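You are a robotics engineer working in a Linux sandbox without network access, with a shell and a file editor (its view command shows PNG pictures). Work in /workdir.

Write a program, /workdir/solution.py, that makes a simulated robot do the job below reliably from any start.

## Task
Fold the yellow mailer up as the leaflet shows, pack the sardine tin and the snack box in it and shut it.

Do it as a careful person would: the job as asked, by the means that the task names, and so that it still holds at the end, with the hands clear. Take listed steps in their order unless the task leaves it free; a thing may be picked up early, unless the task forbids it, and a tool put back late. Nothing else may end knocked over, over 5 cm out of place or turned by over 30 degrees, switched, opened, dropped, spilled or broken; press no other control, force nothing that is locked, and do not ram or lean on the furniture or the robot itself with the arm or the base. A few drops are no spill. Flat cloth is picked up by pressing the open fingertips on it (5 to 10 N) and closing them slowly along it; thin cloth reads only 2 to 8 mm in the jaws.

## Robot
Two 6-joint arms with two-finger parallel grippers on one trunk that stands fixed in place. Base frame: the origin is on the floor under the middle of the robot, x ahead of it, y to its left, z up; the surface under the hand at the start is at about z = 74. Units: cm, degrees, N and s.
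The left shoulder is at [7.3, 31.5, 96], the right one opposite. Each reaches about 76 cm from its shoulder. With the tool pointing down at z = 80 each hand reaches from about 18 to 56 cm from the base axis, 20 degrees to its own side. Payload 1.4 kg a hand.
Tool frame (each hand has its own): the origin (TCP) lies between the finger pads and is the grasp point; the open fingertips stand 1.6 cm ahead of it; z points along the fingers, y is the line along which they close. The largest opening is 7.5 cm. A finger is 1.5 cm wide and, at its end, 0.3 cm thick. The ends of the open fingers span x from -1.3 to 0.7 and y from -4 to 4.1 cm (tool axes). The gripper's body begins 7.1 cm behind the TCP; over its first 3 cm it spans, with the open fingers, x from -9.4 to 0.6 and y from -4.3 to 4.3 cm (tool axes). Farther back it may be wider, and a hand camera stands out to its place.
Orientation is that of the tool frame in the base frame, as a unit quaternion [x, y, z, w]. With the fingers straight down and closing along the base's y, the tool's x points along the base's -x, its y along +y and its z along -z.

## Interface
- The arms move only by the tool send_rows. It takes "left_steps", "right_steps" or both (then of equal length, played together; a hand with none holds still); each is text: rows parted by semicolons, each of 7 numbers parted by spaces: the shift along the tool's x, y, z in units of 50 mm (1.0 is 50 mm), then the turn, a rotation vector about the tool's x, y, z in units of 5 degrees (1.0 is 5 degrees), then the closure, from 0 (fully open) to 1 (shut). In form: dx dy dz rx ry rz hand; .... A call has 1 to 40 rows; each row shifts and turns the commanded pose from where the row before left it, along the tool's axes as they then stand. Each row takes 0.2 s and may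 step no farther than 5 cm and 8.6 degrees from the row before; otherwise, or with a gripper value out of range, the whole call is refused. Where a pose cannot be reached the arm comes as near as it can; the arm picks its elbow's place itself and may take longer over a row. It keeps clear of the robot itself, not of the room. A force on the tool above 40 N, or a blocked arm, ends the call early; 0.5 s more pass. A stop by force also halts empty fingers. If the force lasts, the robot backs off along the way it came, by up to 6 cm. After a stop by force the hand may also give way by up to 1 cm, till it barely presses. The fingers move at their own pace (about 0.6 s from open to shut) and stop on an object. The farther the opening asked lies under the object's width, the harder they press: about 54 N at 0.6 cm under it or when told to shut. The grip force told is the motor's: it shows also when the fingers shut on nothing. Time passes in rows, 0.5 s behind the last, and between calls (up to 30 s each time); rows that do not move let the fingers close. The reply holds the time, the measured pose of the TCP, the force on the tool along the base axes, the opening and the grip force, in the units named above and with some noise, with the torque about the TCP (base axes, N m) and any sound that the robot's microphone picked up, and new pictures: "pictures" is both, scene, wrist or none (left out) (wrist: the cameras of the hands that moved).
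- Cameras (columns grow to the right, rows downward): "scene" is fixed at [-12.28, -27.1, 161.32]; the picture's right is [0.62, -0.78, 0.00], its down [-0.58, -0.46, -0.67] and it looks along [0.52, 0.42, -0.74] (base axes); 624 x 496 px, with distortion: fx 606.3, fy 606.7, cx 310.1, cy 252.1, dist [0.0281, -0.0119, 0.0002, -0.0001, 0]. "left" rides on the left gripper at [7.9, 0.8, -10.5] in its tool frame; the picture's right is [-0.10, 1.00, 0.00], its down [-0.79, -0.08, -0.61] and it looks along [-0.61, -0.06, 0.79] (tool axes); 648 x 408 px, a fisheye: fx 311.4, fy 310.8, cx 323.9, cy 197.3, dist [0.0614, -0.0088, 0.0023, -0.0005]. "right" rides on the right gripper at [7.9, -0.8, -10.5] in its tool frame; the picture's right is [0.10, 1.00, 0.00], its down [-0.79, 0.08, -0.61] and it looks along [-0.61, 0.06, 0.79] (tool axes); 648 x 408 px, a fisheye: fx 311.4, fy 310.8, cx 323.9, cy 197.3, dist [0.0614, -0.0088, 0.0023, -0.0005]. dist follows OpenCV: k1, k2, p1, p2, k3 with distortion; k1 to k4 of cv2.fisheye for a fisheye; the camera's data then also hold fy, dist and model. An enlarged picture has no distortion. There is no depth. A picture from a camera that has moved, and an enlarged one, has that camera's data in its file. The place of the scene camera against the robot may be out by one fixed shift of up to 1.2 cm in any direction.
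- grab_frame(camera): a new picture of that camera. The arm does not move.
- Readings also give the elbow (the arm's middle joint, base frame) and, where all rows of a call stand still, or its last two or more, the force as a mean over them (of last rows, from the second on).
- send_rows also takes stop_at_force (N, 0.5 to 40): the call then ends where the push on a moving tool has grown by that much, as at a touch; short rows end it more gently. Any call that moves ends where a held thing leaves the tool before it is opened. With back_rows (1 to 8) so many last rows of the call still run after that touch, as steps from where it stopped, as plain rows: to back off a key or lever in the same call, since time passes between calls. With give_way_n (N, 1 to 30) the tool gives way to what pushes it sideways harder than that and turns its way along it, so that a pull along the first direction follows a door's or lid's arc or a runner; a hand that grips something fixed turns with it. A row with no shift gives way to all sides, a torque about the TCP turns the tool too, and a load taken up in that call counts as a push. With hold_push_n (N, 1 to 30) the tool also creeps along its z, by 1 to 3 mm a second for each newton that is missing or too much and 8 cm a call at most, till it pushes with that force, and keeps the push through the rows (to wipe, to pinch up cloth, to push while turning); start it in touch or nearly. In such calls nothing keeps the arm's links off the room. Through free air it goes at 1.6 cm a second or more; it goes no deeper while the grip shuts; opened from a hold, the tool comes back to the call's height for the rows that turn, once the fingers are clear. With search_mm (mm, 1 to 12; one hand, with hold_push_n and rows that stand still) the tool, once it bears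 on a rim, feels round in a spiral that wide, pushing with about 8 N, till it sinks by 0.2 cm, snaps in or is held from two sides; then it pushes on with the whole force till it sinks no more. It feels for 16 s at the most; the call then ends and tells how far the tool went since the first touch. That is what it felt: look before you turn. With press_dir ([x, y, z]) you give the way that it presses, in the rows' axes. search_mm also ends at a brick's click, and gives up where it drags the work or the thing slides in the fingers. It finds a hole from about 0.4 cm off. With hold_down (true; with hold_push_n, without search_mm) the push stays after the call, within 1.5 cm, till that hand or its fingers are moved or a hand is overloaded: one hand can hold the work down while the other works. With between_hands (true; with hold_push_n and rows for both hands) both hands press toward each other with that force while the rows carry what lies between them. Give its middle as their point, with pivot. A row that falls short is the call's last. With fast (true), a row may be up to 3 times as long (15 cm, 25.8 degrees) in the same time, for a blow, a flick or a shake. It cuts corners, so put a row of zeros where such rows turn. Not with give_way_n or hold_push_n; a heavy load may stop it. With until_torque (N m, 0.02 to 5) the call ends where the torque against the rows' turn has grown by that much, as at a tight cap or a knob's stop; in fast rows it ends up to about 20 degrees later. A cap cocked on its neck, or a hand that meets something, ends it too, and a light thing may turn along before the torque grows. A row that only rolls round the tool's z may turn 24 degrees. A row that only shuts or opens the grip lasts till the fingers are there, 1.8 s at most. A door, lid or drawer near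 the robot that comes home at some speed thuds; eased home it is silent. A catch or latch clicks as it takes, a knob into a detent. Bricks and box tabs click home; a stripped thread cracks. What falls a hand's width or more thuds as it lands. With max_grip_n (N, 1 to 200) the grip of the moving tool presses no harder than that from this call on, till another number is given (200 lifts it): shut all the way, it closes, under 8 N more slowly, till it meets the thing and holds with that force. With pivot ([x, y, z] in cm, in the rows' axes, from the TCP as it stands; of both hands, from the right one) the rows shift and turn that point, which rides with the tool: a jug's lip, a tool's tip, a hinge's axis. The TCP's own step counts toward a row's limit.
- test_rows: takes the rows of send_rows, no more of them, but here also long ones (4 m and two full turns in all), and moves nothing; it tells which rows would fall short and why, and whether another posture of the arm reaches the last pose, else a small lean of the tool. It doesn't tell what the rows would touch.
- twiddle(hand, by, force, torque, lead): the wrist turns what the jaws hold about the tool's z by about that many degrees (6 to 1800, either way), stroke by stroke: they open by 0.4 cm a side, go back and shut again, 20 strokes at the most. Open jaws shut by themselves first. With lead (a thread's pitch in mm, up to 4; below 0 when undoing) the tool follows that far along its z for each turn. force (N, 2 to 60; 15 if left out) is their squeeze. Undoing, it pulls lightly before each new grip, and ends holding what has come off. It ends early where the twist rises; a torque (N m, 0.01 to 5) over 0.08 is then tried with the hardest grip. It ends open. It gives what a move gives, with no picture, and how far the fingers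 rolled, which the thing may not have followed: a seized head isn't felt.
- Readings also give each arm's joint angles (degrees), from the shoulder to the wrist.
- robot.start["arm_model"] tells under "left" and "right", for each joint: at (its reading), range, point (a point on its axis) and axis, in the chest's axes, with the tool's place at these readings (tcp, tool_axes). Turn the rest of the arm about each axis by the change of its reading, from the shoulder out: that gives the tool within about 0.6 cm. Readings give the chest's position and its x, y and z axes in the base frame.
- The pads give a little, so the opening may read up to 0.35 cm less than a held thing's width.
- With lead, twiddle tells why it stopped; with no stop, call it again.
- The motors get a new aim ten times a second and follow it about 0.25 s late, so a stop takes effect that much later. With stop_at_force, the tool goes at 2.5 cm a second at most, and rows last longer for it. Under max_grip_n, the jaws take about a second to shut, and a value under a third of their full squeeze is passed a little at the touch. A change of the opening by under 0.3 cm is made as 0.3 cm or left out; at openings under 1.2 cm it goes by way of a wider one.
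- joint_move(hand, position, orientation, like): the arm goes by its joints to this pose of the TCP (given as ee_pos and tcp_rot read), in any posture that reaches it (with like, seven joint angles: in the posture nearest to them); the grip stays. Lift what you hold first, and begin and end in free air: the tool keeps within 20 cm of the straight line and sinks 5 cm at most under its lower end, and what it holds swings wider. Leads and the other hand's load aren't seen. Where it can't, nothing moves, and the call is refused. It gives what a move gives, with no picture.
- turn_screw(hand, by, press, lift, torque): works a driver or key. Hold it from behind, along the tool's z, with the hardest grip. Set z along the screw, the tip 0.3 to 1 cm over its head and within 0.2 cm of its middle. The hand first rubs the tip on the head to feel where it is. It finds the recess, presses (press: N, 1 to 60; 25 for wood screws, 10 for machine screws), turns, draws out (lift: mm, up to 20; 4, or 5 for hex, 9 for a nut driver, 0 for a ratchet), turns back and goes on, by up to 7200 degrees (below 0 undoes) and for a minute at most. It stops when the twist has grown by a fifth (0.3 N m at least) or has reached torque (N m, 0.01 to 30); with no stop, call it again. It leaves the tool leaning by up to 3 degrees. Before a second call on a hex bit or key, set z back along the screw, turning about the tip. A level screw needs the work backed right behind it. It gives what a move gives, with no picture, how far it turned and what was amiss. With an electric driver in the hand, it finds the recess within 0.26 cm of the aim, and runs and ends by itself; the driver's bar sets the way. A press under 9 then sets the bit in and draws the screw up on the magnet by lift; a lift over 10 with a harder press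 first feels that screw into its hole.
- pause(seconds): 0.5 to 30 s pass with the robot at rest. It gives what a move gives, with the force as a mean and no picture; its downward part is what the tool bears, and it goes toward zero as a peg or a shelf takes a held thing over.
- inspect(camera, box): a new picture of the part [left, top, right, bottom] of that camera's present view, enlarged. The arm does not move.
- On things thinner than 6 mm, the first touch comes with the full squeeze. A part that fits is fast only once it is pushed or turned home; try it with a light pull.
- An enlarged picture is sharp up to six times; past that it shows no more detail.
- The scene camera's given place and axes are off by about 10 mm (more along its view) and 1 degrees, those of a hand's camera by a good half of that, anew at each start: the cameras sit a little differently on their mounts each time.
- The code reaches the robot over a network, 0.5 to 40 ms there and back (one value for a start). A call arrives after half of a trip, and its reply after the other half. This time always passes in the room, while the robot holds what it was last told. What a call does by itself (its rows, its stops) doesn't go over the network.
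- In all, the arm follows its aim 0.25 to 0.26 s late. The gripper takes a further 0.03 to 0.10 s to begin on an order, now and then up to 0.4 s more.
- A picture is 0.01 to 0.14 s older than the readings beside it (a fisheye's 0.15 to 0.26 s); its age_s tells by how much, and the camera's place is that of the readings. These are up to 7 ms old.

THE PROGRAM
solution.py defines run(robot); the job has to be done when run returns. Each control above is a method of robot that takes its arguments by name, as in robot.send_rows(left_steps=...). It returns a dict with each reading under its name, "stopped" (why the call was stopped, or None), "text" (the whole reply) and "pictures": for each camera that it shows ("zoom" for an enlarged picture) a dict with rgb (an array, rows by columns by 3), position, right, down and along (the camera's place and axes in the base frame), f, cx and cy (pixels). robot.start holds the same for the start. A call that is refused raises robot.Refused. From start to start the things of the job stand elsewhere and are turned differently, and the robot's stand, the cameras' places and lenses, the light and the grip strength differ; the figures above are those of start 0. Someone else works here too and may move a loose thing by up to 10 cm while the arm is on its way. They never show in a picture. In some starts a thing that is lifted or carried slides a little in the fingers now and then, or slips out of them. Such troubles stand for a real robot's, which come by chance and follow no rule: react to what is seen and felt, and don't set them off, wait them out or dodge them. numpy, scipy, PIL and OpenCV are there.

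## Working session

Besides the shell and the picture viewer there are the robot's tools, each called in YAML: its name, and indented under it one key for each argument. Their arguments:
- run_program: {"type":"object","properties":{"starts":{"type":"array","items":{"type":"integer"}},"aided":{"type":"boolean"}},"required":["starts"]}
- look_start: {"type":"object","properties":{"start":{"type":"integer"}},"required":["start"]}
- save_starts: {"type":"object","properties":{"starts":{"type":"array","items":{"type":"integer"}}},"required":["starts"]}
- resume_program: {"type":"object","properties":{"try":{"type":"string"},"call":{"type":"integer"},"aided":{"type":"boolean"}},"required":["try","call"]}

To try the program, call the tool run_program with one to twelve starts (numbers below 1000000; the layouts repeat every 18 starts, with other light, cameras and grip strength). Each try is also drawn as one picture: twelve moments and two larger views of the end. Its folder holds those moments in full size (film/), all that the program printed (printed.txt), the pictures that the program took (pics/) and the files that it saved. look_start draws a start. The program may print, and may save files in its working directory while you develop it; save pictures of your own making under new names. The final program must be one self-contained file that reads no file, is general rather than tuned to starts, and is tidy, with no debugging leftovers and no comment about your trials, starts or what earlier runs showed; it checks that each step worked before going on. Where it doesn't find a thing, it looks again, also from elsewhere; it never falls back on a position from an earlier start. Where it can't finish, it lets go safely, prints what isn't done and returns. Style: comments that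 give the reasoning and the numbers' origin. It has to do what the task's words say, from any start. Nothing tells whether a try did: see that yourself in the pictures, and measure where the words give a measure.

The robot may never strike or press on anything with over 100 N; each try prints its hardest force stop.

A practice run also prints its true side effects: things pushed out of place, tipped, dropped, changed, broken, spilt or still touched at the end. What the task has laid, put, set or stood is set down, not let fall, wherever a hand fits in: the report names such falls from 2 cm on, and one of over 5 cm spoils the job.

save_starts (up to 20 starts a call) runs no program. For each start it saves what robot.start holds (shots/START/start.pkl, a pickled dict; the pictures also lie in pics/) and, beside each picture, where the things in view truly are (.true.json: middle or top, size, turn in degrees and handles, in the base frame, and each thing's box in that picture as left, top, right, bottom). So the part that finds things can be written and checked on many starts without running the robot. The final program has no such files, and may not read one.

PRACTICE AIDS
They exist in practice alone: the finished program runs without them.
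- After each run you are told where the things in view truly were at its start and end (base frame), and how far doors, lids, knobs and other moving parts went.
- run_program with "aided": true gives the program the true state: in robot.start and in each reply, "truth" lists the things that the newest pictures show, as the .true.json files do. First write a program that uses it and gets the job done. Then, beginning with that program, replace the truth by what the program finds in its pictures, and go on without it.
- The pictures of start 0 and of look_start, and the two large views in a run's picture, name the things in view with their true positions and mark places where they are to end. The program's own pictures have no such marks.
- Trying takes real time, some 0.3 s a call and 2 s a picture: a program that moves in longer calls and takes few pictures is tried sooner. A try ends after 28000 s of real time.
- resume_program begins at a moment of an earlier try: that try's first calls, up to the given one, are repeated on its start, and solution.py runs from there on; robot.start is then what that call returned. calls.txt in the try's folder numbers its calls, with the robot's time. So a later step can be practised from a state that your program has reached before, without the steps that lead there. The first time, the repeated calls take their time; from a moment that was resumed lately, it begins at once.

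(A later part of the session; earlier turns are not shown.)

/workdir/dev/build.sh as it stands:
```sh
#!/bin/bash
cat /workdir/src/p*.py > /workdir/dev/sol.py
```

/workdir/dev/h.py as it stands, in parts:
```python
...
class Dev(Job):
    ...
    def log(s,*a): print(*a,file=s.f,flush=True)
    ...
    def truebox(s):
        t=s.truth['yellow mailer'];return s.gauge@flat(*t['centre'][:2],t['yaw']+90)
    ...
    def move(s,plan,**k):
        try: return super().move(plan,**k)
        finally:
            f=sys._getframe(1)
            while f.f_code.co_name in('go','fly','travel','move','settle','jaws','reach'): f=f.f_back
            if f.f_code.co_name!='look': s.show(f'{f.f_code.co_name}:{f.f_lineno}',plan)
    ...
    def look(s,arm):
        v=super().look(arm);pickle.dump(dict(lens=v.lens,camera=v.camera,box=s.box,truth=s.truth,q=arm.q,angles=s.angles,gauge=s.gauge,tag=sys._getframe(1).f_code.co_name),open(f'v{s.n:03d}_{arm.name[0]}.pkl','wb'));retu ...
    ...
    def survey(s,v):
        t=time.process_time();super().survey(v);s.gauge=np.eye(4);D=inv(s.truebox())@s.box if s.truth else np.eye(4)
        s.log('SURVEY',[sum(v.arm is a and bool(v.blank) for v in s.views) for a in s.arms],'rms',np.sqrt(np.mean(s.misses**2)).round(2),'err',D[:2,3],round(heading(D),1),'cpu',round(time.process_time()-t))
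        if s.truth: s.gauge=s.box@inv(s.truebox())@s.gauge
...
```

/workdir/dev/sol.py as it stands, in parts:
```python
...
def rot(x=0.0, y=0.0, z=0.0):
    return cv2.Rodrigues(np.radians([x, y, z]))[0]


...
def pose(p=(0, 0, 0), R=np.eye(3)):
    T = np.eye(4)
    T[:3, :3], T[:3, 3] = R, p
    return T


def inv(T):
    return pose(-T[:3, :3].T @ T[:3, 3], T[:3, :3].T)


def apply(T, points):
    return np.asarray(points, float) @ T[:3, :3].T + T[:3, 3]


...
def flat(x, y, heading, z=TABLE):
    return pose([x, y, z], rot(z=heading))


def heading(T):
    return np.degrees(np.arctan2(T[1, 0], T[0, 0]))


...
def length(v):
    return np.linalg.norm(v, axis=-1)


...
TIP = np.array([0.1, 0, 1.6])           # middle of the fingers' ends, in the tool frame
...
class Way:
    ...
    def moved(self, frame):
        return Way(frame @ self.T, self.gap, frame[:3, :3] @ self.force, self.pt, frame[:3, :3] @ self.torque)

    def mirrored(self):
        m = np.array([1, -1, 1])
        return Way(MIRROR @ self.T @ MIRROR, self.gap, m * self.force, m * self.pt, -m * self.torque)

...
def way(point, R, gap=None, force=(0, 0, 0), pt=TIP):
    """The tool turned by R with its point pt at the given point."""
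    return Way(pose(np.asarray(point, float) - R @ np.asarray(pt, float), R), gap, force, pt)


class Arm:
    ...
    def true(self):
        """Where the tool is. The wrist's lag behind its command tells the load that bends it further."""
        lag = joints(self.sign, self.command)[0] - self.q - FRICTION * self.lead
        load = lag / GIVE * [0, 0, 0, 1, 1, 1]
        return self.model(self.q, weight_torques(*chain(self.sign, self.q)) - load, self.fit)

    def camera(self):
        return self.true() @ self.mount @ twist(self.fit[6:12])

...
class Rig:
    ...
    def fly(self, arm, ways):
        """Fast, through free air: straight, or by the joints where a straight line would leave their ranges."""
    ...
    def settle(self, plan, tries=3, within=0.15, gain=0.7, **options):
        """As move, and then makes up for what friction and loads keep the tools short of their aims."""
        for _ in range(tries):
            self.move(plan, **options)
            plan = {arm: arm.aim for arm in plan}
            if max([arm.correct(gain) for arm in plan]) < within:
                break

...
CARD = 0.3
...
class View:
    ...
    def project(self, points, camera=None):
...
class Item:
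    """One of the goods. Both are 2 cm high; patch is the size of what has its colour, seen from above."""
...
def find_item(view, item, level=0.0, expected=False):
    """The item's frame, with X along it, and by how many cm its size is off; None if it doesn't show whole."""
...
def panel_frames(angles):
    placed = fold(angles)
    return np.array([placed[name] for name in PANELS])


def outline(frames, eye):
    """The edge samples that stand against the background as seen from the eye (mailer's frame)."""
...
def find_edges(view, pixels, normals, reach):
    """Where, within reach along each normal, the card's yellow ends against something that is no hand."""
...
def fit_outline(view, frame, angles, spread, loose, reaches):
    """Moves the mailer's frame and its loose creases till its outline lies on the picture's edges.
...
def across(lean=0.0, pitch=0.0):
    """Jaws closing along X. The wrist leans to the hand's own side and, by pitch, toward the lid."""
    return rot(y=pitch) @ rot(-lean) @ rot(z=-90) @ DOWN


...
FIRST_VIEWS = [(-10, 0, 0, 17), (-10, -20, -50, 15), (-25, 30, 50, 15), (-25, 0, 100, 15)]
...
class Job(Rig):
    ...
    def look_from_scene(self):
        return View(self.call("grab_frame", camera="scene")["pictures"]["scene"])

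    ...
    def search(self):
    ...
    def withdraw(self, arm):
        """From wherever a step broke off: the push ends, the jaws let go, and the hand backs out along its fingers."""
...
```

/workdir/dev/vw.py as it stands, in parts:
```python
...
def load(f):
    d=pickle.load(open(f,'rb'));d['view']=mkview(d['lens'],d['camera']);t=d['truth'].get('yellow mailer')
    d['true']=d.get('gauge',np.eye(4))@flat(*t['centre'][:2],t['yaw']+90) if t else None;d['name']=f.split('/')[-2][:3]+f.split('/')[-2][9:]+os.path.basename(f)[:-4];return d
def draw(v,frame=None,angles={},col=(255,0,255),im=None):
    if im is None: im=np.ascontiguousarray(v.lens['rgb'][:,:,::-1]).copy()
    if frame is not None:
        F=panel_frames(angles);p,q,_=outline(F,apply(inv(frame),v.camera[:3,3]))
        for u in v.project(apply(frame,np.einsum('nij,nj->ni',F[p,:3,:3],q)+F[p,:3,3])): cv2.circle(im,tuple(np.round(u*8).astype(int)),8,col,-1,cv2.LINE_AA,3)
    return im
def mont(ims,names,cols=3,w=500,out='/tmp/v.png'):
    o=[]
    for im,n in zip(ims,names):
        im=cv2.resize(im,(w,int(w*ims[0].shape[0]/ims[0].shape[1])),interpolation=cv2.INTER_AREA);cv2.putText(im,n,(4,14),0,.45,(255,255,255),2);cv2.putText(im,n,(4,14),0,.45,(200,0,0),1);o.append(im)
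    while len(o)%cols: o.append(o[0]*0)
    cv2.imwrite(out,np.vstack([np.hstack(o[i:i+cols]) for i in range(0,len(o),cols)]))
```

```bash
cd /workdir && cat > dev/exp.py <<'EOF'
from h import *
def drag2(s,goal,pt,R,press,pull,z0,gap=0,tip=(0.65,0,1.6),squeeze=0):
    def touch(frame,arm,z=z0,pr=0):
        w=way([0,0,z],R,gap,[0,0,-pr],tip)
        return (w if arm.sign>0 else w.mirrored()).moved(pose(apply(frame,[pt[0],pt[1]*arm.sign,0])))
    b0=s.box
    for arm in s.arms: s.fly(arm,touch(s.box,arm,9))
    s.settle({a:touch(s.box,a,1) for a in s.arms})
    s.move({a:touch(s.box,a,pr=press) for a in s.arms},step=.2,still=1)
    x,y,turn=goal
    pl=np.linspace([*s.box[:2,3],heading(s.box)],goal,2+int(abs(turn-heading(s.box))/8))
    track=[flat(*p) for p in pl[1:]]
    plan={a:[a.aim]+[touch(f,a,pr=press) for f in track] for a in s.arms}
    for ws in plan.values():
        for a,b in zip(ws,ws[1:]): b.force+=pull*(b.point-a.point)/max(.3,length(b.point-a.point))
    s.move(plan,step=.8)
    s.box=track[-1]
    s.move({a:[touch(s.box,a),touch(s.box,a,6)] for a in s.arms})
    s.look(s.left);s.look_from_scene()
    T=s.truebox();s.log('RESULT',pt,press,pull,'asked',(np.array(goal)-[*b0[:2,3],heading(b0)]).round(1),'got',(np.array([*T[:2,3],heading(T)])-[*b0[:2,3],heading(b0)]).round(1))
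    s.box=T
def run(robot):
    s=Dev(robot);s.search();s.survey(FIRST_VIEWS)
    R25=rot(z=20)@across(25);R0=rot(z=20)@across(0)
    V=[((3,13.5),R25,12,3,CARD),((3,13.5),R25,20,5,CARD),((3,19),R0,12,3,CARD,0,TIP),((3,19),R0,12,3,CARD,3,TIP),((3,19),rot(z=20)@across(8,-15),12,3,CARD,0,TIP),((12.95,12.2),rot(z=20)@across(20,-15),4,1,0)]
    for v in V:
        for goal in((37,-2,25),(34,-4,-5)):
            try: drag2(s,goal,*v)
            except Trouble as e:
                s.log('RESULT TROUBLE',v[0],v[2],e)
                for a in s.arms: s.withdraw(a)
                s.look_from_scene();s.box=s.truebox()
EOF
dev/build.sh
```

```text
(no output)
```

run_program:
  starts: [1]
  aided: true

```text
start 1: the program ran to its end; ended at 212 s after 169 calls; force stops 0; side effects: none; picture: runs/074_start1/film.png
truly, at the start (base frame, cm): yellow mailer middle [32.8, -5.6, 74.1], turned -96.0 degrees; sardine tin middle [54.8, 18.3, 75.0], turned -156.0 degrees; yellow mailer inside top [33.2, -5.7, 74.3], turned -96.0 degrees; snack box middle [62.7, -32.1, 75.0], turned -28.0 degrees; saltine stack middle [45.2, 43.2, 78.3], turned -83.0 degrees; tomato paste can middle [45.2, 52.0, 78.3], turned -83.0 degrees; salsa jar middle [54.0, 43.2, 78.0], turned -97.0 degrees; saltine stack middle [54.0, 52.0, 78.3], turned -97.0 degrees; drying sachet pack middle [49.2, -56.0, 79.2], turned -83.0 degrees; yellow mailer right inner wall middle [30.5, -25.9, 74.1], turned to 0.0 degrees (shut 90.0, open 0.0); yellow mailer right wall top middle [30.9, -22.5, 74.1], turned to 0.0 degrees (shut 90.0, open 0.0); yellow mailer left inner wall middle [35.1, 14.7, 74.1], turned to 0.0 degrees (shut 90.0, open 0.0); tomato paste can middle [62.8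, 43.2, 78.3], turned -97.0 degrees; bag clip pack middle [57.2, -53.5, 79.2], turned -86.0 degrees; yellow mailer left wall top middle [34.7, 11.3, 74.1], turned to 0.0 degrees (shut 90.0, open 0.0); yellow mailer right outer wall middle [31.3, -19.0, 74.1], turned to 0.0 degrees (shut 90.0, open 0.0)
truly, at the end (base frame, cm): yellow mailer middle [33.0, -2.9, 74.2], turned -88.0 degrees; sardine tin middle [54.5, 20.5, 75.0], turned -176.0 degrees; yellow mailer inside top [33.4, -2.9, 74.3], turned -88.0 degrees; snack box middle [62.7, -32.1, 75.0], turned -28.0 degrees; yellow mailer right back ear middle [42.6, -15.3, 74.2], turned to -0.0 degrees (shut 90.0, open 0.0); yellow mailer left lid wing middle [51.2, 9.2, 74.2], turned to 0.0 degrees (shut 90.0, open 0.0); yellow mailer left back ear middle [41.8, 10.1, 74.2], turned to 0.0 degrees (shut 90.0, open 0.0); yellow mailer right lid wing middle [51.9, -13.8, 74.2], turned to 0.0 degrees (shut 90.0, open 0.0); yellow mailer lid middle [51.4, -2.3, 74.2], turned to 0.0 degrees (shut 90.0, open 0.0); yellow mailer back wall middle [42.3, -2.6, 74.2], turned to -0.0 degrees (shut 90.0, open 0.0); yellow mailer right outer wall middle [33.4, -16.4, 74.2], turned to 0.0 degrees (shut 90.0, open 0.0); yellow mailer right wall top middle [33.5, -19.9, 74.2], turned to -0.0 degrees (shut 90.0, open 0.0); yellow mailer right inner wall middle [33.6, -23.3, 74.2], turned to 0.0 degrees (shut 90.0, open 0.0); yellow mailer left outer wall middle [32.6, 10.6, 74.2], turned to 0.0 degrees (shut 90.0, open 0.0); yellow mailer left wall top middle [32.5, 14.1, 74.2], turned to -0.0 degrees (shut 90.0, open 0.0); yellow mailer tuck flap middle [60.2, -2.0, 74.2], turned to 0.0 degrees (shut 90.0, open 0.0)
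truly, parts that move: yellow mailer right inner wall turns from 90 (shut) to 0 (open) degrees: 0 at the start, 0 to 0.2 on the way, 0 at the end; yellow mailer right wall top turns from 90 (shut) to 0 (open) degrees: 0 at the start, -0.2 to 0.4 on the way, -0 at the end; yellow mailer left inner wall turns from 90 (shut) to 0 (open) degrees: 0 at the start, 0 to 0.2 on the way, 0 at the end; yellow mailer left wall top turns from 90 (shut) to 0 (open) degrees: 0 at the start, -0.2 to 0.3 on the way, -0 at the end; yellow mailer right outer wall turns from 90 (shut) to 0 (open) degrees: 0 at the start, 0 to 0 on the way, 0 at the end; yellow mailer right back ear turns from 90 (shut) to 0 (open) degrees: 0 at the start, 0 to 0.1 on the way, -0 at the end; yellow mailer right front ear turns from 90 (shut) to 0 (open) degrees: -0 at the start, -0 to -0 on the way, 0 at the end; yellow mailer right lid wing turns from 90 (shut) to 0 (open) degrees: 0 at the start, 0 to 0.1 on the way, 0 at the end
```

```bash
cd /workdir && grep -E 'RESULT|Error' runs/074_start1/log.txt; dev/lg 74 1 | grep -E 'drag2:(10|17)' | cut -c1-160
```

```text
RESULT (3, 13.5) 12 3 asked [ 3.8  3.9 31.5] got [ 2.  3. 16.]
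RESULT (3, 13.5) 12 3 asked [ -1.3  -1.1 -14.5] got [-0.6 -0.7 -6. ]
RESULT TROUBLE (3, 13.5) 20 stopped in row 13 (left hand): the arm was blocked (hand on something outside); the commanded pose is now the measured one
RESULT TROUBLE (3, 13.5) 20 stopped in row 5 (right hand): the arm was blocked (hand on something outside); the commanded pose is now the measured one
RESULT (3, 19) 12 3 asked [ 2.4  1.7 21.5] got [ 2.   0.6 13. ]
RESULT (3, 19) 12 3 asked [ -2.6  -0.9 -21.5] got [ -1.8  -0.9 -16. ]
RESULT (3, 19) 12 3 asked [ 2.2  2.  24.5] got [ 1.9  0.8 16. ]
RESULT (3, 19) 12 3 asked [ -2.7  -0.8 -21.5] got [ -2.1  -0.4 -16. ]
RESULT (3, 19) 12 3 asked [ 2.4  1.6 24.5] got [ 1.8  0.9 15. ]
RESULT (3, 19) 12 3 asked [ -2.4  -1.3 -20.5] got [ -2.   -1.2 -14. ]
RESULT (12.95, 12.2) 4 1 asked [ 2.6  1.9 23.5] got [ 1.7  0.8 10. ]
RESULT (12.95, 12.2) 4 1 asked [ -2.1  -0.9 -16.5] got [ -2.6  -0.1 -10. ]
```

```bash
cd /workdir && dev/lg 74 1 | grep -E 'drag2:(9|15|17)|RESULT' | cut -c1-160
```

```text
#42 drag2:9 t57 L(2.6,13.7,0.3)e(-0.4,0.2,-0.0)F(-0,-1,15) o0.0 R(2.3,-13.8,0.3)e(-0.7,-0.3,0.0)F(0,-1,16) o0.0 |  dM(0.0,0.0,0)
RESULT (3, 13.5) 12 3 asked [ 3.8  3.9 31.5] got [ 2.  3. 16.]
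#52 drag2:9 t68 L(2.6,14.0,0.3)e(-0.4,0.5,-0.0)F(-1,3,17) o0.0 R(2.4,-13.7,0.2)e(-0.6,-0.2,-0.1)F(-2,0,16) o0.0 |  dM(0.0,0.0,-0)
RESULT (3, 13.5) 12 3 asked [ -1.3  -1.1 -14.5] got [-0.6 -0.7 -6. ]
#63 drag2:9 t79 L(2.4,13.9,0.2)e(-0.6,0.4,-0.1)F(-3,-0,23) o0.0 R(2.4,-13.9,0.2)e(-0.6,-0.4,-0.1)F(-3,-1,24) o0.0 |  dM(0.0,0.0,-0)
RESULT TROUBLE (3, 13.5) 20 stopped in row 13 (left hand): the arm was blocked (hand on something outside); the commanded pose is now the measured one
#75 drag2:9 t100 L(2.2,13.9,0.2)e(-0.8,0.4,-0.1)F(0,-1,21) o0.0 R(2.4,-13.8,0.2)e(-0.6,-0.3,-0.1)F(-2,-2,24) o0.0 |  dM(0.0,0.0,-1)
RESULT TROUBLE (3, 13.5) 20 stopped in row 5 (right hand): the arm was blocked (hand on something outside); the commanded pose is now the measured one
#87 drag2:9 t120 L(2.8,19.1,0.3)F(-3,1,14) o0.0 R(2.8,-19.0,0.3)F(-1,1,14) o0.0 |  dM(0.0,0.0,-0)
RESULT (3, 19) 12 3 asked [ 2.4  1.7 21.5] got [ 2.   0.6 13. ]
#98 drag2:9 t132 L(2.7,19.1,0.4)F(-3,2,14) o0.0 R(2.8,-18.9,0.3)F(3,-0,14) o0.0 |  dM(0.0,0.0,-0)
RESULT (3, 19) 12 3 asked [ -2.6  -0.9 -21.5] got [ -1.8  -0.9 -16. ]
#109 drag2:9 t144 L(2.7,19.2,0.4)F(-2,1,14) o2.97 R(2.7,-19.0,0.4)F(-2,1,15) o2.97 |  dM(0.0,0.0,-0)
RESULT (3, 19) 12 3 asked [ 2.2  2.  24.5] got [ 1.9  0.8 16. ]
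#120 drag2:9 t156 L(2.7,19.2,0.4)e(-0.3,0.2,0.1)F(-2,1,13) o3.0 R(3.0,-19.1,0.3)F(2,-1,13) o3.0 |  dM(0.1,-0.0,1)
RESULT (3, 19) 12 3 asked [ -2.7  -0.8 -21.5] got [ -2.1  -0.4 -16. ]
#131 drag2:9 t169 L(2.8,19.2,0.5)F(-1,0,14) o0.0 R(2.4,-18.8,0.4)e(-0.6,0.2,0.1)F(0,-1,13) o0.0 |  dM(0.2,0.1,-0)
RESULT (3, 19) 12 3 asked [ 2.4  1.6 24.5] got [ 1.8  0.9 15. ]
#142 drag2:9 t182 L(2.6,19.4,0.5)e(-0.4,0.4,0.2)F(-2,1,16) o0.0 R(2.8,-19.1,0.4)F(1,-0,14) o0.0 |  dM(0.1,-0.0,0)
RESULT (3, 19) 12 3 asked [ -2.4  -1.3 -20.5] got [ -2.   -1.2 -14. ]
#153 drag2:9 t194 L(12.3,12.5,0.1)e(-0.6,0.3,0.1)F(-2,1,7) o0.0 R(12.5,-12.4,0.0)e(-0.4,-0.2,0.0)F(0,1,7) o0.0 |  dM(0.2,-0.0,1)
RESULT (12.95, 12.2) 4 1 asked [ 2.6  1.9 23.5] got [ 1.7  0.8 10. ]
#164 drag2:9 t207 L(12.4,12.6,0.1)e(-0.5,0.4,0.1)F(-2,2,7) o0.0 R(12.4,-12.4,-0.0)e(-0.6,-0.2,-0.0)F(-0,0,8) o0.0 |  dM(0.1,-0.0,-0)
RESULT (12.95, 12.2) 4 1 asked [ -2.1  -0.9 -16.5] got [ -2.6  -0.1 -10. ]
```

```bash
cd /workdir && dev/lg 74 1 | grep -E 'drag2:(14|15|16)|RESULT' | cut -c1-160 | sed -n '1,60p'
```

```text
#43 drag2:16 t61 L(-0.3,17.2,0.4)e(0.9,-0.1,0.1)F(5,-1,10) o0.0 R(6.2,-10.0,0.3)e(-6.7,-4.3,0.0)F(-11,-7,21) o0.0 |  dM(1.0,2.8,13)
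RESULT (3, 13.5) 12 3 asked [ 3.8  3.9 31.5] got [ 2.  3. 16.]
#53 drag2:16 t71 L(2.8,13.4,0.2)e(-2.1,2.0,-0.1)F(-5,7,20) o0.0 R(-0.2,-14.4,0.3)e(1.7,0.3,-0.0)F(8,0,7) o0.0 |  dM(-0.7,-0.4,-5)
RESULT (3, 13.5) 12 3 asked [ -1.3  -1.1 -14.5] got [-0.6 -0.7 -6. ]
#64 drag2:16 t83 L(2.5,13.3,0.9) o0.0 R(2.0,-13.5,0.8) o0.0 |  dM(-0.1,0.0,-0) stopped in row 13 (left hand): the arm was blocked (hand on something outside); t
RESULT TROUBLE (3, 13.5) 20 stopped in row 13 (left hand): the arm was blocked (hand on something outside); the commanded pose is now the measured one
#76 drag2:16 t102 L(2.3,13.4,0.8) o0.0 R(2.7,-13.4,0.8) o0.0 |  dM(-0.0,-0.1,-1) stopped in row 5 (right hand): the arm was blocked (hand on something outside);
RESULT TROUBLE (3, 13.5) 20 stopped in row 5 (right hand): the arm was blocked (hand on something outside); the commanded pose is now the measured one
#88 drag2:16 t123 L(0.6,19.4,0.4)e(2.2,-0.9,0.1)F(6,0,11) o0.0 R(8.4,-17.0,0.5)e(-3.8,-1.9,0.2)F(-11,-4,16) o0.0 |  dM(1.8,0.5,13) sar[54.5, 20.3, 75.0],-175
RESULT (3, 19) 12 3 asked [ 2.4  1.7 21.5] got [ 2.   0.6 13. ]
#99 drag2:16 t135 L(5.4,17.5,0.4)e(-1.7,1.0,0.1)F(-4,4,11) o0.0 R(-5.8,-18.3,0.4)e(1.1,0.7,0.1)F(5,-1,8) o0.0 |  dM(-2.1,-0.3,-15)
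RESULT (3, 19) 12 3 asked [ -2.6  -0.9 -21.5] got [ -1.8  -0.9 -16. ]
#110 drag2:16 t148 L(-0.6,19.2,0.4)e(2.3,-1.3,0.1)F(5,-1,12) o2.97 R(9.4,-16.0,0.5)e(-3.4,-1.9,0.2)F(-9,-5,16) o2.94 |  dM(1.8,0.7,16)
RESULT (3, 19) 12 3 asked [ 2.2  2.  24.5] got [ 1.9  0.8 16. ]
#121 drag2:16 t160 L(5.8,17.6,0.5)e(-1.2,1.0,0.2)F(-4,3,11) o2.97 R(-4.8,-18.1,0.4)e(2.2,0.7,0.1)F(6,-1,9) o2.97 |  dM(-2.0,0.2,-16)
RESULT (3, 19) 12 3 asked [ -2.7  -0.8 -21.5] got [ -2.1  -0.4 -16. ]
#132 drag2:16 t173 L(-0.9,19.4,0.6)e(1.8,-0.7,0.3)F(7,-2,9) o0.0 R(6.0,-17.8,0.4)e(-7.1,-3.3,0.1)F(-12,-4,22) o0.0 |  dM(0.9,0.6,11)
RESULT (3, 19) 12 3 asked [ 2.4  1.6 24.5] got [ 1.8  0.9 15. ]
#143 drag2:16 t185 L(4.4,18.2,0.5)e(-2.5,2.1,0.2)F(-6,3,17) o0.0 R(-5.6,-18.8,0.5)e(0.8,0.7,0.2)F(7,-0,6) o0.0 |  dM(-2.2,-0.4,-13)
RESULT (3, 19) 12 3 asked [ -2.4  -1.3 -20.5] got [ -2.   -1.2 -14. ]
#154 drag2:16 t198 L(10.5,16.6,0.3)e(0.8,-1.5,0.3) o0.0 R(11.8,-12.9,0.2)e(-7.6,-8.7,0.2)F(-13,-11,18) o0.0 |  dM(-0.1,0.0,2)
RESULT (12.95, 12.2) 4 1 asked [ 2.6  1.9 23.5] got [ 1.7  0.8 10. ]
#165 drag2:16 t210 L(12.2,12.9,0.2)e(-1.5,5.3,0.2)F(-4,9,12) o0.0 R(6.9,-15.4,0.1)e(0.2,0.4,0.1) o0.0 |  dM(-2.6,0.4,-10)
RESULT (12.95, 12.2) 4 1 asked [ -2.1  -0.9 -16.5] got [ -2.6  -0.1 -10. ]
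```

```bash
cd /workdir && ls runs/073_start1/v1[56]* && cat > /tmp/a.py <<'EOF'
from vw import *
fs=sorted(glob.glob('/workdir/runs/073_start1/v1[56]*_l.pkl'))[-3:]
I=[Item("sardine tin", "blue", (9.9, 5.1), 5.6, 25, False), Item("snack box", "red", (11.5, 5.2), 5.2, 9, True)]
ims=[];ns=[]
for f in fs:
    d=load(f);ims.append(draw(d['view']));ns.append(d['name'])
    for it in I:
        r=find_item(d['view'],it);print(d['name'],it.name,r and (r[0][:2,3],r[1]))
mont(ims,ns,3,520)
EOF
dev/py /tmp/a.py
```

```text
runs/073_start1/v150_r.pkl
runs/073_start1/v153_r.pkl
runs/073_start1/v156_r.pkl
runs/073_start1/v160_l.pkl
runs/073_start1/v164_l.pkl
runs/073_start1/v168_l.pkl
0731v160_l sardine tin (array([30.6 , 47.28]), np.float64(0.299997711181641))
0731v160_l snack box None
0731v164_l sardine tin None
0731v164_l snack box None
0731v168_l sardine tin None
0731v168_l snack box None
```

View /tmp/v.png

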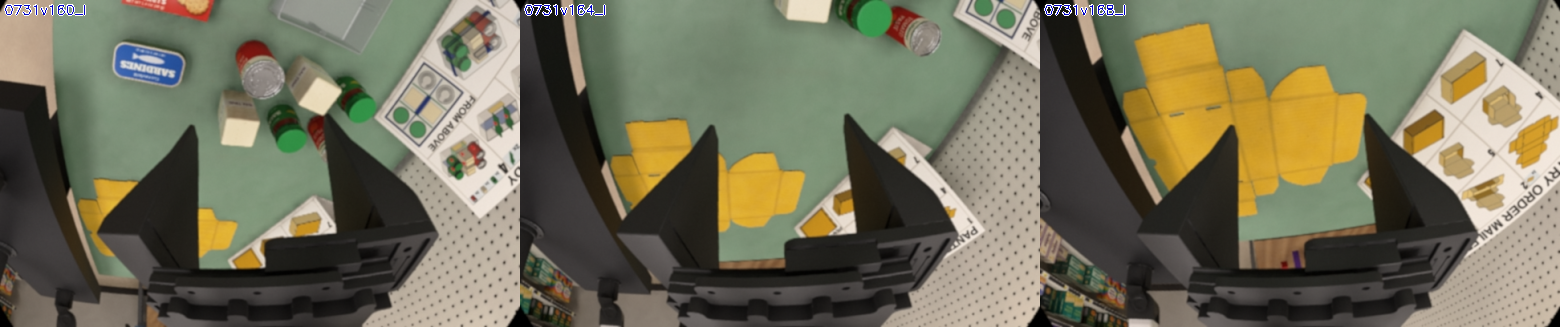

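```bash
cd /workdir && for s in 0 2 6 7; do echo == $s; dev/lg 73 $s | grep -E 'lock_side' | cut -c1-200; done
```

```text
== 0
#419 lock_side:1215 t671 L(-5.4,4.4,2.7)e(0.7,0.1,0.1) o0.21 | BW82 FW86 rW5 rP71 dM(1.0,0.3,1)
#420 lock_side:1216 t672 R(2.8,-9.8,1.7)e(0.3,0.1,0.5)F(-1,-0,5) o0.85 | BW83 FW86 rI112 rW5 rP68 dM(1.1,0.4,1)
#422 lock_side:1221 t674 R(-3.8,-9.7,7.2)e(0.2,0.2,0.6)F(-2,1,18) o0.9 | BW83 FW86 rI112 rW5 rP68 dM(1.2,0.3,1)
#423 lock_side:1221 t676 R(-3.8,-9.5,7.1)e(0.2,0.4,0.5)F(-2,-1,25) o0.9 | BW83 FW86 rI110 rW5 rP70 dM(1.2,0.4,1)
#424 lock_side:1221 t677 R(-4.1,-9.8,6.4)F(-2,2,27) o0.9 | BW83 FW86 rI107 rW5 rP73 dM(1.2,0.4,1)
#425 lock_side:1222 t678 R(2.9,-9.8,1.7)e(0.4,0.1,0.1) o0.9 | BW83 FW86 rI106 rW5 rP74 dM(1.2,0.3,1)
#426 lock_side:1215 t679 L(-5.3,4.4,2.7)e(1.0,0.1,0.1)F(1,1,8) o0.21 | BW84 FW83 rI106 rW5 rP74 dM(1.2,0.3,1)
#427 lock_side:1216 t680 R(2.9,-9.8,1.6)e(0.4,0.1,0.4)F(-0,-1,6) o0.85 | BW84 FW83 rI106 rW5 rP74 dM(1.2,0.3,1)
#429 lock_side:1221 t683 R(-3.7,-9.6,7.2)e(0.3,0.3,0.6)F(-3,-0,16) o0.91 | BW84 FW83 rI106 rW5 rP74 dM(1.2,0.3,1)
#430 lock_side:1221 t684 R(-3.8,-9.6,7.1)e(0.2,0.3,0.5)F(-2,2,21) o0.9 | BW84 FW83 rI106 rW5 rP75 dM(1.2,0.3,1)
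#431 lock_side:1221 t685 R(-4.1,-9.7,6.6)F(-1,1,27) o0.91 | BW84 FW83 rI104 rW5 rP76 dM(1.2,0.3,1)
#432 lock_side:1222 t686 R(3.0,-9.7,1.7)e(0.5,0.2,0.1) o0.91 | BW84 FW84 rI104 rW5 rP77 dM(1.2,0.3,1)
#433 lock_side:1215 t687 L(-5.1,4.4,2.7)e(0.9,0.1,0.1)F(-4,2,6) o0.21 | BW84 FW87 rI104 rW5 rP77 dM(1.2,0.3,1)
#434 lock_side:1216 t688 R(2.9,-9.8,1.6)e(0.4,0.1,0.4)F(-2,-1,5) o0.85 | BW84 FW87 rI104 rW5 rP77 dM(1.2,0.3,1)
#436 lock_side:1221 t691 R(-3.7,-9.7,7.1)e(0.3,0.2,0.5)F(-2,-0,15) o0.91 | BW84 FW87 rI103 rW5 rP77 dM(1.2,0.3,1)
#437 lock_side:1221 t692 R(-3.8,-9.6,7.0)e(0.2,0.3,0.4)F(-1,2,21) o0.91 | BW84 FW87 rI102 rW5 rP79 dM(1.2,0.3,1)
#438 lock_side:1221 t693 R(-4.0,-9.8,6.5)F(-2,1,27) o0.91 | BW85 FW87 rI100 rW5 rP80 dM(1.2,0.3,1) heard: click, click
#439 lock_side:1222 t695 R(3.0,-9.7,1.7)e(0.5,0.2,0.1) o0.91 | BW87 FW88 rI100 rW5 rP80 dM(1.2,0.3,1)
#500 lock_side:1215 t781 R(-6.1,-4.4,2.6) o0.21 | BW88 FW88 lI62 lP98 rI99 rP80 dM(-0.0,-0.1,1)
#501 lock_side:1216 t782 L(2.9,9.8,1.8)e(0.4,-0.1,0.6) o0.85 | BW87 FW87 lI108 lP72 rI99 rP80 dM(0.5,-0.2,-0)t1
#503 lock_side:1221 t784 L(-3.6,9.8,7.3)e(0.4,-0.1,0.7)F(-2,-1,17) o0.92 | BW89 FW87 lI99 lP81 rI99 rP80 dM(0.5,-0.3,-0)t1 heard: click, click
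#504 lock_side:1221 t786 L(-3.5,9.7,7.2)e(0.5,-0.2,0.6)F(-2,-1,22) o0.92 | BW89 FW87 lI98 lP83 rI99 rP80 dM(0.5,-0.3,-0)t1
#505 lock_side:1221 t787 L(-3.8,9.9,6.6)F(-3,-2,27) o0.92 | BW89 FW87 rI99 rP80 dM(0.4,-0.3,-0)
#506 lock_side:1222 t788 L(3.0,10.0,1.9)e(0.5,0.1,0.3) o0.92 | BW89 FW87 rI99 rP80 dM(0.3,-0.1,-0)
== 2
#366 lock_side:1215 t582 L(-6.3,4.2,2.8)e(-0.3,-0.3,0.3)F(-1,3,8) o0.2 | BW83 FW88 rI78 rW5 rP80 dM(-0.0,-0.1,-1)
#367 lock_side:1216 t583 R(2.4,-10.3,1.5)e(-0.1,-0.4,0.3)F(-1,-2,7) o0.84 | BW84 FW88 rI108 rW5 rP72 dM(0.2,-0.1,-1)
#369 lock_side:1221 t585 R(-4.0,-10.1,7.2)e(0.0,-0.2,0.6)F(-5,-2,20) o0.92 | BW84 FW88 rI101 rW5 rP79 dM(0.2,-0.1,0)
#370 lock_side:1221 t586 R(-3.9,-10.0,7.1)e(0.1,-0.1,0.5)F(-4,-2,27) o0.92 | BW87 FW88 rI97 rW5 rP83 dM(0.2,-0.1,0) heard: click, click
#371 lock_side:1221 t588 R(-4.2,-10.2,6.6)F(-4,-1,28) o0.92 | BW88 FW88 rW5 dM(0.2,-0.1,0)
#372 lock_side:1222 t589 R(2.7,-10.3,1.4)e(0.2,-0.4,-0.2) o0.92 | BW88 FW88 rW5 dM(0.2,-0.1,0)
#431 lock_side:1215 t670 R(-5.7,-4.5,2.5) o0.2 | BW88 FW87 lI60 lP99 dM(0.4,-0.3,1)
#432 lock_side:1216 t672 L(2.7,9.7,1.7)e(0.2,-0.2,0.5)F(-2,-1,6) o0.84 | BW88 FW88 lI108 lP72 dM(1.0,-0.5,0)t2
#434 lock_side:1221 t674 L(-3.7,9.7,7.3)e(0.3,-0.2,0.7)F(-3,0,19) o0.92 | BW89 FW88 lI96 lP84 dM(1.0,-0.5,0)t2 heard: click, click
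#435 lock_side:1221 t675 L(-3.6,9.7,7.2)e(0.4,-0.2,0.6)F(-3,1,26) o0.92 | BW89 FW88 dM(0.9,-0.5,0)t1
#436 lock_side:1221 t676 L(-3.9,9.9,6.7)F(-3,-1,31) o0.92 | BW89 FW88 dM(0.9,-0.5,0)t1
#437 lock_side:1222 t678 L(3.0,9.6,1.7)e(0.5,-0.3,0.1) o0.92 | BW89 FW88 dM(0.9,-0.5,0)t2
== 6
#412 lock_side:1215 t630 L(-5.8,4.3,2.7) o0.21 | BW82 FW87 rW5 rP67 dM(0.5,0.1,0)
#413 lock_side:1216 t632 R(2.5,-9.9,1.6)e(-0.0,0.0,0.4)F(-2,1,10) o0.84 | BW82 FW87 rI111 rW5 rP69 dM(0.6,0.2,1)
#415 lock_side:1221 t634 R(-3.8,-10.0,7.4)e(0.2,-0.1,0.8)F(-3,-0,24) o0.9 | BW83 FW88 rI108 rW5 rP72 dM(0.6,0.2,1)
#416 lock_side:1221 t635 R(-3.8,-10.1,7.0)e(0.2,-0.2,0.4)F(-5,-0,29) o0.9 | BW84 FW87 rI101 rW5 rP80 dM(0.6,0.2,1)
#417 lock_side:1221 t637 R(-3.9,-10.4,6.8)e(0.1,-0.5,0.2)F(-3,-1,33) o0.94 | BW87 FW88 rW5 dM(0.6,0.2,1) heard: click, click
#418 lock_side:1222 t638 R(2.7,-9.8,1.5) o0.92 | BW88 FW88 rW5 dM(0.6,0.2,1)
#481 lock_side:1215 t725 R(-6.3,-4.5,2.5) o0.21 | BW88 FW88 lI60 lP99 dM(-0.1,-0.3,0)t1
#482 lock_side:1216 t726 L(2.8,9.6,1.7)e(0.3,-0.3,0.5) o0.84 | BW87 FW88 lI109 lP72 dM(0.3,-0.6,0)t1
#484 lock_side:1221 t729 L(-3.7,9.7,7.3)e(0.3,-0.2,0.7)F(-1,-1,17) o0.92 | BW88 FW88 lI98 lP82 dM(0.3,-0.6,-1)t1 heard: click, click
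#485 lock_side:1221 t730 L(-3.6,9.6,7.1)e(0.4,-0.3,0.5)F(-2,-0,24) o0.92 | BW88 FW88 dM(0.2,-0.6,-1)t1
#486 lock_side:1221 t731 L(-3.8,9.9,6.6)F(-2,-3,27) o0.92 | BW89 FW88 dM(0.2,-0.6,-1)t1
#487 lock_side:1222 t733 L(3.0,9.5,1.7)e(0.5,-0.4,0.1) o0.92 | BW89 FW88 dM(0.3,-0.6,-1)t1
== 7
#366 lock_side:1215 t598 L(-6.2,4.1,2.7)e(0.1,-0.3,0.2)F(-1,3,5) o0.21 | BW84 FW87 rI73 rW6 rP86 dM(0.2,-0.3,-1)
#367 lock_side:1216 t600 R(2.5,-10.1,1.5)e(-0.0,-0.2,0.3)F(-3,-2,9) o0.84 | BW84 FW87 rI111 rW6 rP69 dM(0.6,-0.1,-0)t1
#369 lock_side:1221 t602 R(-3.8,-10.0,7.1)e(0.2,-0.1,0.5)F(-3,-2,20) o0.91 | BW87 FW87 rI99 rW6 rP81 dM(0.6,-0.1,-0)t1 heard: click, click
#370 lock_side:1221 t603 R(-3.7,-9.9,7.0)e(0.3,-0.0,0.4)F(-1,-0,27) o0.91 | BW88 FW87 rI95 rW6 rP85 dM(0.5,-0.1,-0)t1
#371 lock_side:1221 t604 R(-4.0,-10.1,6.4)F(-1,0,29) o0.91 | BW88 FW87 rW6 dM(0.5,-0.0,1)
#372 lock_side:1222 t606 R(2.8,-10.0,1.5)e(0.3,-0.1,-0.1) o0.91 | BW88 FW87 rW6 dM(0.5,-0.0,-0)
#429 lock_side:1215 t684 R(-5.8,-4.3,2.5) o0.21 | BW88 FW88 lI63 lP98 dM(0.4,-0.2,0)
#430 lock_side:1216 t685 L(2.7,9.7,1.8)e(0.2,-0.2,0.6)F(-2,-0,7) o0.84 | BW88 FW88 lI106 lP74 dM(1.0,-0.5,0)t2
#432 lock_side:1221 t687 L(-3.7,9.8,7.3)e(0.4,-0.1,0.7)F(-4,2,21) o0.91 | BW89 FW88 lI96 lP85 dM(1.0,-0.5,-1)t1 heard: click, click
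#433 lock_side:1221 t688 L(-3.6,9.9,7.2)e(0.4,-0.0,0.6)F(-2,2,28) o0.91 | BW89 FW88 dM(1.0,-0.5,-1)t1
#434 lock_side:1221 t689 L(-3.8,10.1,6.8)F(-2,-0,31) o0.91 | BW89 FW88 dM(1.0,-0.5,-1)t1
#435 lock_side:1222 t690 L(2.9,9.7,1.6)e(0.4,-0.2,0.0) o0.91 | BW89 FW88 dM(1.0,-0.5,-1)t1
```

```bash
cd /workdir && ls runs/073_start6 | grep -v '\.pkl\|state' ; cat runs/073_start6/printed.txt | head; ls runs/073_start6/film | head -20; python3 - <<'EOF'
import json
d=json.load(open('/workdir/shots/0/pics/000_scene.true.json')) if 0 else None
import glob
f=glob.glob('/workdir/shots/0/**/*.true.json',recursive=True)[0];d=json.load(open(f))
L=d if isinstance(d,list) else d.get('things',d)
for t in L:
    if 'wall top' in t['name'] or t['name']=='yellow mailer' or 'inside' in t['name'] or t['name'].endswith(' lid'): print(t)
EOF
```

```text
calls.txt
film
film.png
log.txt
pics
printed.txt
solution.py
00_0s.png
01_30s.png
02_78s.png
03_114s.png
04_162s.png
05_228s.png
06_356s.png
07_490s.png
08_608s.png
09_716s.png
10_885s.png
11_994s.png
{'name': 'yellow mailer', 'centre': [29.2, 12.8, 74.2], 'size': [20.6, 12.3, 0.3], 'yaw': -117.0, 'tilt': 0, 'foot_top_z': [74.0, 74.3], 'box': [227, 286, 343, 401]}
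{'name': 'yellow mailer inside', 'top': [29.6, 12.6, 74.3], 'size': [16.2, 9.6], 'yaw': -117.0}
{'name': 'yellow mailer left wall top', 'centre': [36.8, 27.9, 74.2], 'moves': 'turns', 'axis': [0.89, -0.45, 0.0], 'pivot': [36.7, 27.6, 74.2], 'now': -0.0, 'shut_open': [90.0, 0.0], 'box': [216, 260, 275, 284]}
```

```bash
cd /workdir && dev/lg 73 0 | grep -E 'raise_front_wall:10[89]|jaws|TROUBLE|MEASURE' | awk '/raise_front_wall/{f=1} f' | head -34 | cut -c1-170; grep -n "press=25\|self.wait(4)" dev/sol.py | head -4
```

```text
#198 raise_front_wall:1080 t276 L(-5.2,3.6,0.1)e(0.2,0.6,-0.2)F(1,-2,28) o7.47 |  dM(0.0,-0.0,-0)
#200 jaws t282 L(-5.2,3.6,0.1)e(0.2,0.6,-0.2)F(2,1,28) o6.81 |  dM(-0.2,0.0,-0)
#201 raise_front_wall:1084 t285 L(-5.5,3.4,-0.0)e(0.0,0.4,-0.3)F(-1,1,18) o5.36 | FW7 dM(-0.1,-0.0,-0)
#203 raise_front_wall:1087 t291 L(-5.3,3.3,0.7) o7.5 | FW7 dM(-0.2,0.0,-0)
#204 raise_front_wall:1088 t292 L(-5.3,3.1,8.7)F(1,8,-1) o7.5 | FW7 dM(-0.2,0.0,-0)
  MEASURE err(-0.16,-0.05,0.3) prior(0.2,-0.0,0) front 13>8.9/7.1 178 0.97 
#214 raise_front_wall:1080 t308 L(-5.3,3.7,0.1)e(0.1,0.7,-0.2)F(1,-2,26) o7.49 | FW7 dM(0.2,0.0,-0)
#216 jaws t314 L(-5.2,3.6,0.1)e(0.2,0.6,-0.2)F(2,0,27) o6.57 | FW7 dM(-0.1,-0.0,-0)
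#217 raise_front_wall:1084 t317 L(-9.1,3.2,1.9) o6.04 | FW10 dM(0.0,-0.1,-0) stopped in row 12 (left hand): the force on the tool passed its limit at 40 N (the readings a
TROUBLE raise the front wall | stopped in row 12 (left hand): the force on the tool passed its limit at 40 N (the readings are from after the ['raise_front_wall:1084', 'g
#218 jaws t318 L(-9.2,2.7,1.9)e(-0.1,-0.5,0.0) o7.49 | FW10 dM(0.2,-0.1,-0)
  MEASURE err(0.03,-0.05,0.4) prior(-0.2,0.1,0) front 9>10.8/10.5 180 0.98 
#229 raise_front_wall:1080 t336 L(-5.1,3.7,0.1)e(0.3,0.7,-0.2)F(1,1,28) o7.47 | FW10 dM(-0.0,0.1,-0)
#231 jaws t343 L(-5.0,3.7,0.1)e(0.4,0.7,-0.2)F(1,1,27) o6.71 | FW10 dM(-0.2,0.1,-0)
#232 raise_front_wall:1084 t347 L(-6.0,3.4,0.4)e(-0.7,0.4,0.1)F(-4,2,14) o5.79 | FW60 dM(0.1,0.0,-0)
#234 raise_front_wall:1087 t354 L(-5.5,3.2,0.7) o7.5 | FW28 dM(0.1,0.0,-0)
#235 raise_front_wall:1088 t355 L(-4.9,2.8,8.2)e(0.5,-0.2,-0.8) o7.5 | FW28 dM(0.1,0.0,-0)
  MEASURE err(-0.14,0.07,0.2) prior(-0.1,-0.1,0) front 30>28.3/28.0 180 0.95 
#245 raise_front_wall:1080 t371 L(-5.1,3.8,0.1)e(0.3,0.8,-0.2)F(1,-1,28) o7.46 | FW28 dM(0.1,-0.1,-0)
#247 jaws t377 L(-4.5,3.7,0.2)e(0.9,0.7,-0.1)F(2,2,27) o4.51 | FW41 dM(-0.4,-0.1,-0)
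#248 raise_front_wall:1084 t381 L(-5.3,3.5,-0.4)e(0.7,0.5,-0.7)F(-4,2,17) o2.21 | FW109 dM(-0.2,-0.1,-0)
#250 raise_front_wall:1087 t388 L(-5.4,3.6,0.7)e(0.0,0.6,-0.1) o7.5 | FW63 dM(-0.2,-0.1,-0)
#251 raise_front_wall:1088 t389 L(-4.8,2.8,8.4)e(0.6,-0.2,-0.6)F(1,6,-2) o7.5 | FW63 dM(-0.2,-0.1,-0)
  MEASURE err(0.11,-0.03,0.7) prior(0.2,0.1,0) front 64>63.6/63.2 163 0.89 
  MEASURE err(0.08,-0.03,0.6) prior(1.7,0.9,-22) front 64>62.7/62.7 168 0.97 
  MEASURE err(0.04,-0.05,0.6) prior(1.9,0.6,-11) front 63>62.5/62.5 171 0.97 
  MEASURE err(-0.03,0.10,0.6) prior(1.9,0.3,-7) front 62>62.5/62.5 167 0.97 
  MEASURE err(-0.06,-0.07,0.4) prior(1.0,0.3,-5) front 63>62.5/62.5 163 0.94 
#326 jaws t502 L(-6.2,4.0,2.6)e(0.5,-0.2,0.1) o0.21 | FW77 dM(0.4,-0.1,-0)
  MEASURE err(-0.02,0.05,0.6) prior(-0.5,0.4,0) back 0>0.2/0.7 113 0.84 
  MEASURE err(0.02,0.05,0.0) prior(-0.1,0.1,-0) back 28>27.9/28.0 99 0.69 
  MEASURE err(-0.18,0.06,-0.0) prior(-0.1,0.3,1) back 28>27.4/27.9 103 0.79 
  MEASURE err(-0.31,0.21,-0.7) prior(-0.1,-0.2,-0) back 80>82.6/81.9 81 0.7 
  MEASURE err(-0.20,-0.04,0.2) prior(-0.3,0.0,-1) back 83>78.5/78.5 86 0.69 
1080:            self.go(arm, pinch(-4.5, press=25), step=0.1)
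1084:            self.go(arm, pinch(tip, x, gap=gap, press=25 - tip / 5).but(gap=2), turn=3)
1085:            self.wait(4)
1237:        self.wait(4)
```

```bash
cd /workdir && dev/sm 73 0 2 6 7 | cut -c1-150 | head -70
```

```text
== 0
SURVEY [4, 4] rms 0.76 err [-0.53 -0.07] 1.3 cpu 1
ROOM {'far': 66, 'left': 51, 'right': -31}
SURVEY [10, 10] rms 0.78 err [-0.75  0.58] -0.6 cpu 3
TROUBLE raise the front wall | stopped in row 12 (left hand): the force on the tool passed its limit at 40 N (the readings are from after the ['raise_
  MEASURE err(0.01,0.07,1.4) prior(0.0,0.1,1) 99 0.5 REJECTED
  MEASURE err(0.01,0.07,1.4) prior(0.0,0.1,1) 30 0.12 REJECTED
TROUBLE fold in the left wing | the mailer is not where it should be ['fold_wing:1228', 'hold_for:1063']
  MEASURE err(0.01,0.07,1.4) prior(0.0,0.1,1) 101 0.52 REJECTED
  MEASURE err(0.01,0.07,1.4) prior(0.0,0.1,1) 27 0.11 REJECTED
TROUBLE fold in the left wing | the mailer is not where it should be ['fold_wing:1228', 'hold_for:1063']
  MEASURE err(0.01,0.07,1.4) prior(0.0,0.1,1) 102 0.52 REJECTED
  MEASURE err(0.01,0.07,1.4) prior(0.0,0.1,1) 25 0.1 REJECTED
TROUBLE fold in the left wing | the mailer is not where it should be ['fold_wing:1228', 'hold_for:1063']
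  MEASURE err(0.01,0.07,1.4) prior(0.0,0.1,1) 98 0.5 REJECTED
  MEASURE err(0.01,0.07,1.4) prior(0.0,0.1,1) 25 0.1 REJECTED
TROUBLE fold in the left wing | the mailer is not where it should be ['fold_wing:1228', 'hold_for:1063']
GAVE UP fold in the left wing
== 2
SURVEY [4, 4] rms 0.46 err [ 0.24 -0.  ] -0.7 cpu 1
ROOM {'far': 63, 'left': 40, 'right': -42}
SURVEY [10, 10] rms 0.85 err [ 0.27 -0.19] -0.5 cpu 2
  MEASURE err(0.10,0.02,0.5) prior(0.3,0.0,0) front 61>72.0/64.1 165 0.87
  MEASURE err(-0.12,-0.14,1.7) prior(-0.1,-0.1,2) 104 0.52 REJECTED
  MEASURE err(-0.12,-0.14,1.7) prior(-0.1,-0.1,2) 31 0.12 REJECTED
TROUBLE fold in the left wing | the mailer is not where it should be ['fold_wing:1228', 'hold_for:1063']
  MEASURE err(-0.12,-0.14,1.7) prior(-0.1,-0.1,2) 104 0.52 REJECTED
  MEASURE err(-0.12,-0.14,1.7) prior(-0.1,-0.1,2) 31 0.12 REJECTED
TROUBLE fold in the left wing | the mailer is not where it should be ['fold_wing:1228', 'hold_for:1063']
  MEASURE err(-0.12,-0.14,1.7) prior(-0.1,-0.1,2) 103 0.52 REJECTED
  MEASURE err(-0.12,-0.14,1.7) prior(-0.1,-0.1,2) 32 0.12 REJECTED
TROUBLE fold in the left wing | the mailer is not where it should be ['fold_wing:1228', 'hold_for:1063']
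TROUBLE shut the lid | the lid crease is bent by only 86 degrees ['shut:1289', 'require:967']
TROUBLE shut the lid | the left arm can't reach there ['shut:1277', 'settle:288']
TROUBLE shut the lid | the left arm can't reach there ['shut:1272', 'travel:880']
TROUBLE shut the lid | the left arm can't reach there ['shut:1272', 'travel:880']
GAVE UP shut the lid
== 6
SURVEY [4, 4] rms 1.25 err [-0.11 -0.73] -0.2 cpu 1
ROOM {'far': 71, 'left': 34, 'right': -43}
SURVEY [10, 10] rms 0.86 err [ 1.38 -0.44] 1.2 cpu 3
  MEASURE err(-0.21,0.27,0.5) prior(0.1,0.3,0) front 38>72.0/65.3 173 0.88
  MEASURE err(-0.22,0.14,0.3) prior(3.3,0.3,-25) front 72>56.0/64.8 149 0.97
  MEASURE err(-0.14,0.06,-0.6) prior(-0.3,0.1,-0) left wing 93>93.7/78.8 104 0.67
DONE
== 7
SURVEY [4, 4] rms 0.56 err [ 0.18 -1.12] -1.7 cpu 1
ROOM {'far': 69, 'left': 45, 'right': -39}
SURVEY [10, 10] rms 0.73 err [-0.88 -0.64] -1.8 cpu 3
  MEASURE err(0.02,0.09,0.4) prior(0.3,0.1,0) front 13>8.3/0.3 182 0.96
TROUBLE shut the lid | the lid crease is bent by only 86 degrees ['shut:1289', 'require:967']
TROUBLE shut the lid | the left arm can't reach there ['shut:1277', 'settle:288']
TROUBLE shut the lid | the left arm can't reach there ['shut:1272', 'travel:880']
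TROUBLE shut the lid | the left arm can't reach there ['shut:1272', 'travel:880']
GAVE UP shut the lid
```

```bash
cd /workdir && cat > /tmp/a.py <<'EOF'
from vw import *
ims=[];ns=[]
for st in (0,2):
  fs=sorted(glob.glob(f'/workdir/runs/073_start{st}/v*_r.pkl'))
  ds=[load(f) for f in fs[-12:]];ds=[d for d in ds if d['tag']=='locate' and d['angles']['right wing']>0 and d['angles']['left wing']==0][:2]
  for d in ds:
    v=d['view'];A=d['angles'];fit=fit_outline(v,d['box'],A,[2,2,.1,.3,.3,5],{},(32,16,8,4));print(d['name'],fit.count,fit.share)
    F=panel_frames(A);fr=fit.frame;p,q,sd=outline(F,apply(inv(fr),v.camera[:3,3]));P=np.einsum('nij,nj->ni',F[p,:3,:3],q)+F[p,:3,3]
    px=v.project(apply(fr,P));n=v.project(apply(fr,P+.05*sd))-px;n/=length(n)[:,None];e,f=find_edges(v,px,n,4)
    im=draw(v)
    for u,k in zip(px,f): cv2.circle(im,tuple(np.round(u*8).astype(int)),10,(255,0,255) if k else (255,255,0),-1,cv2.LINE_AA,3)
    ims.append(im);ns.append(d['name'])
mont(ims,ns,2,648)
EOF
dev/py /tmp/a.py
```

```text
0730v606_r 86 0.5584415584415584
0730v615_r 92 0.46464646464646464
0732v526_r 91 0.5723270440251572
0732v533_r 110 0.5527638190954773
```

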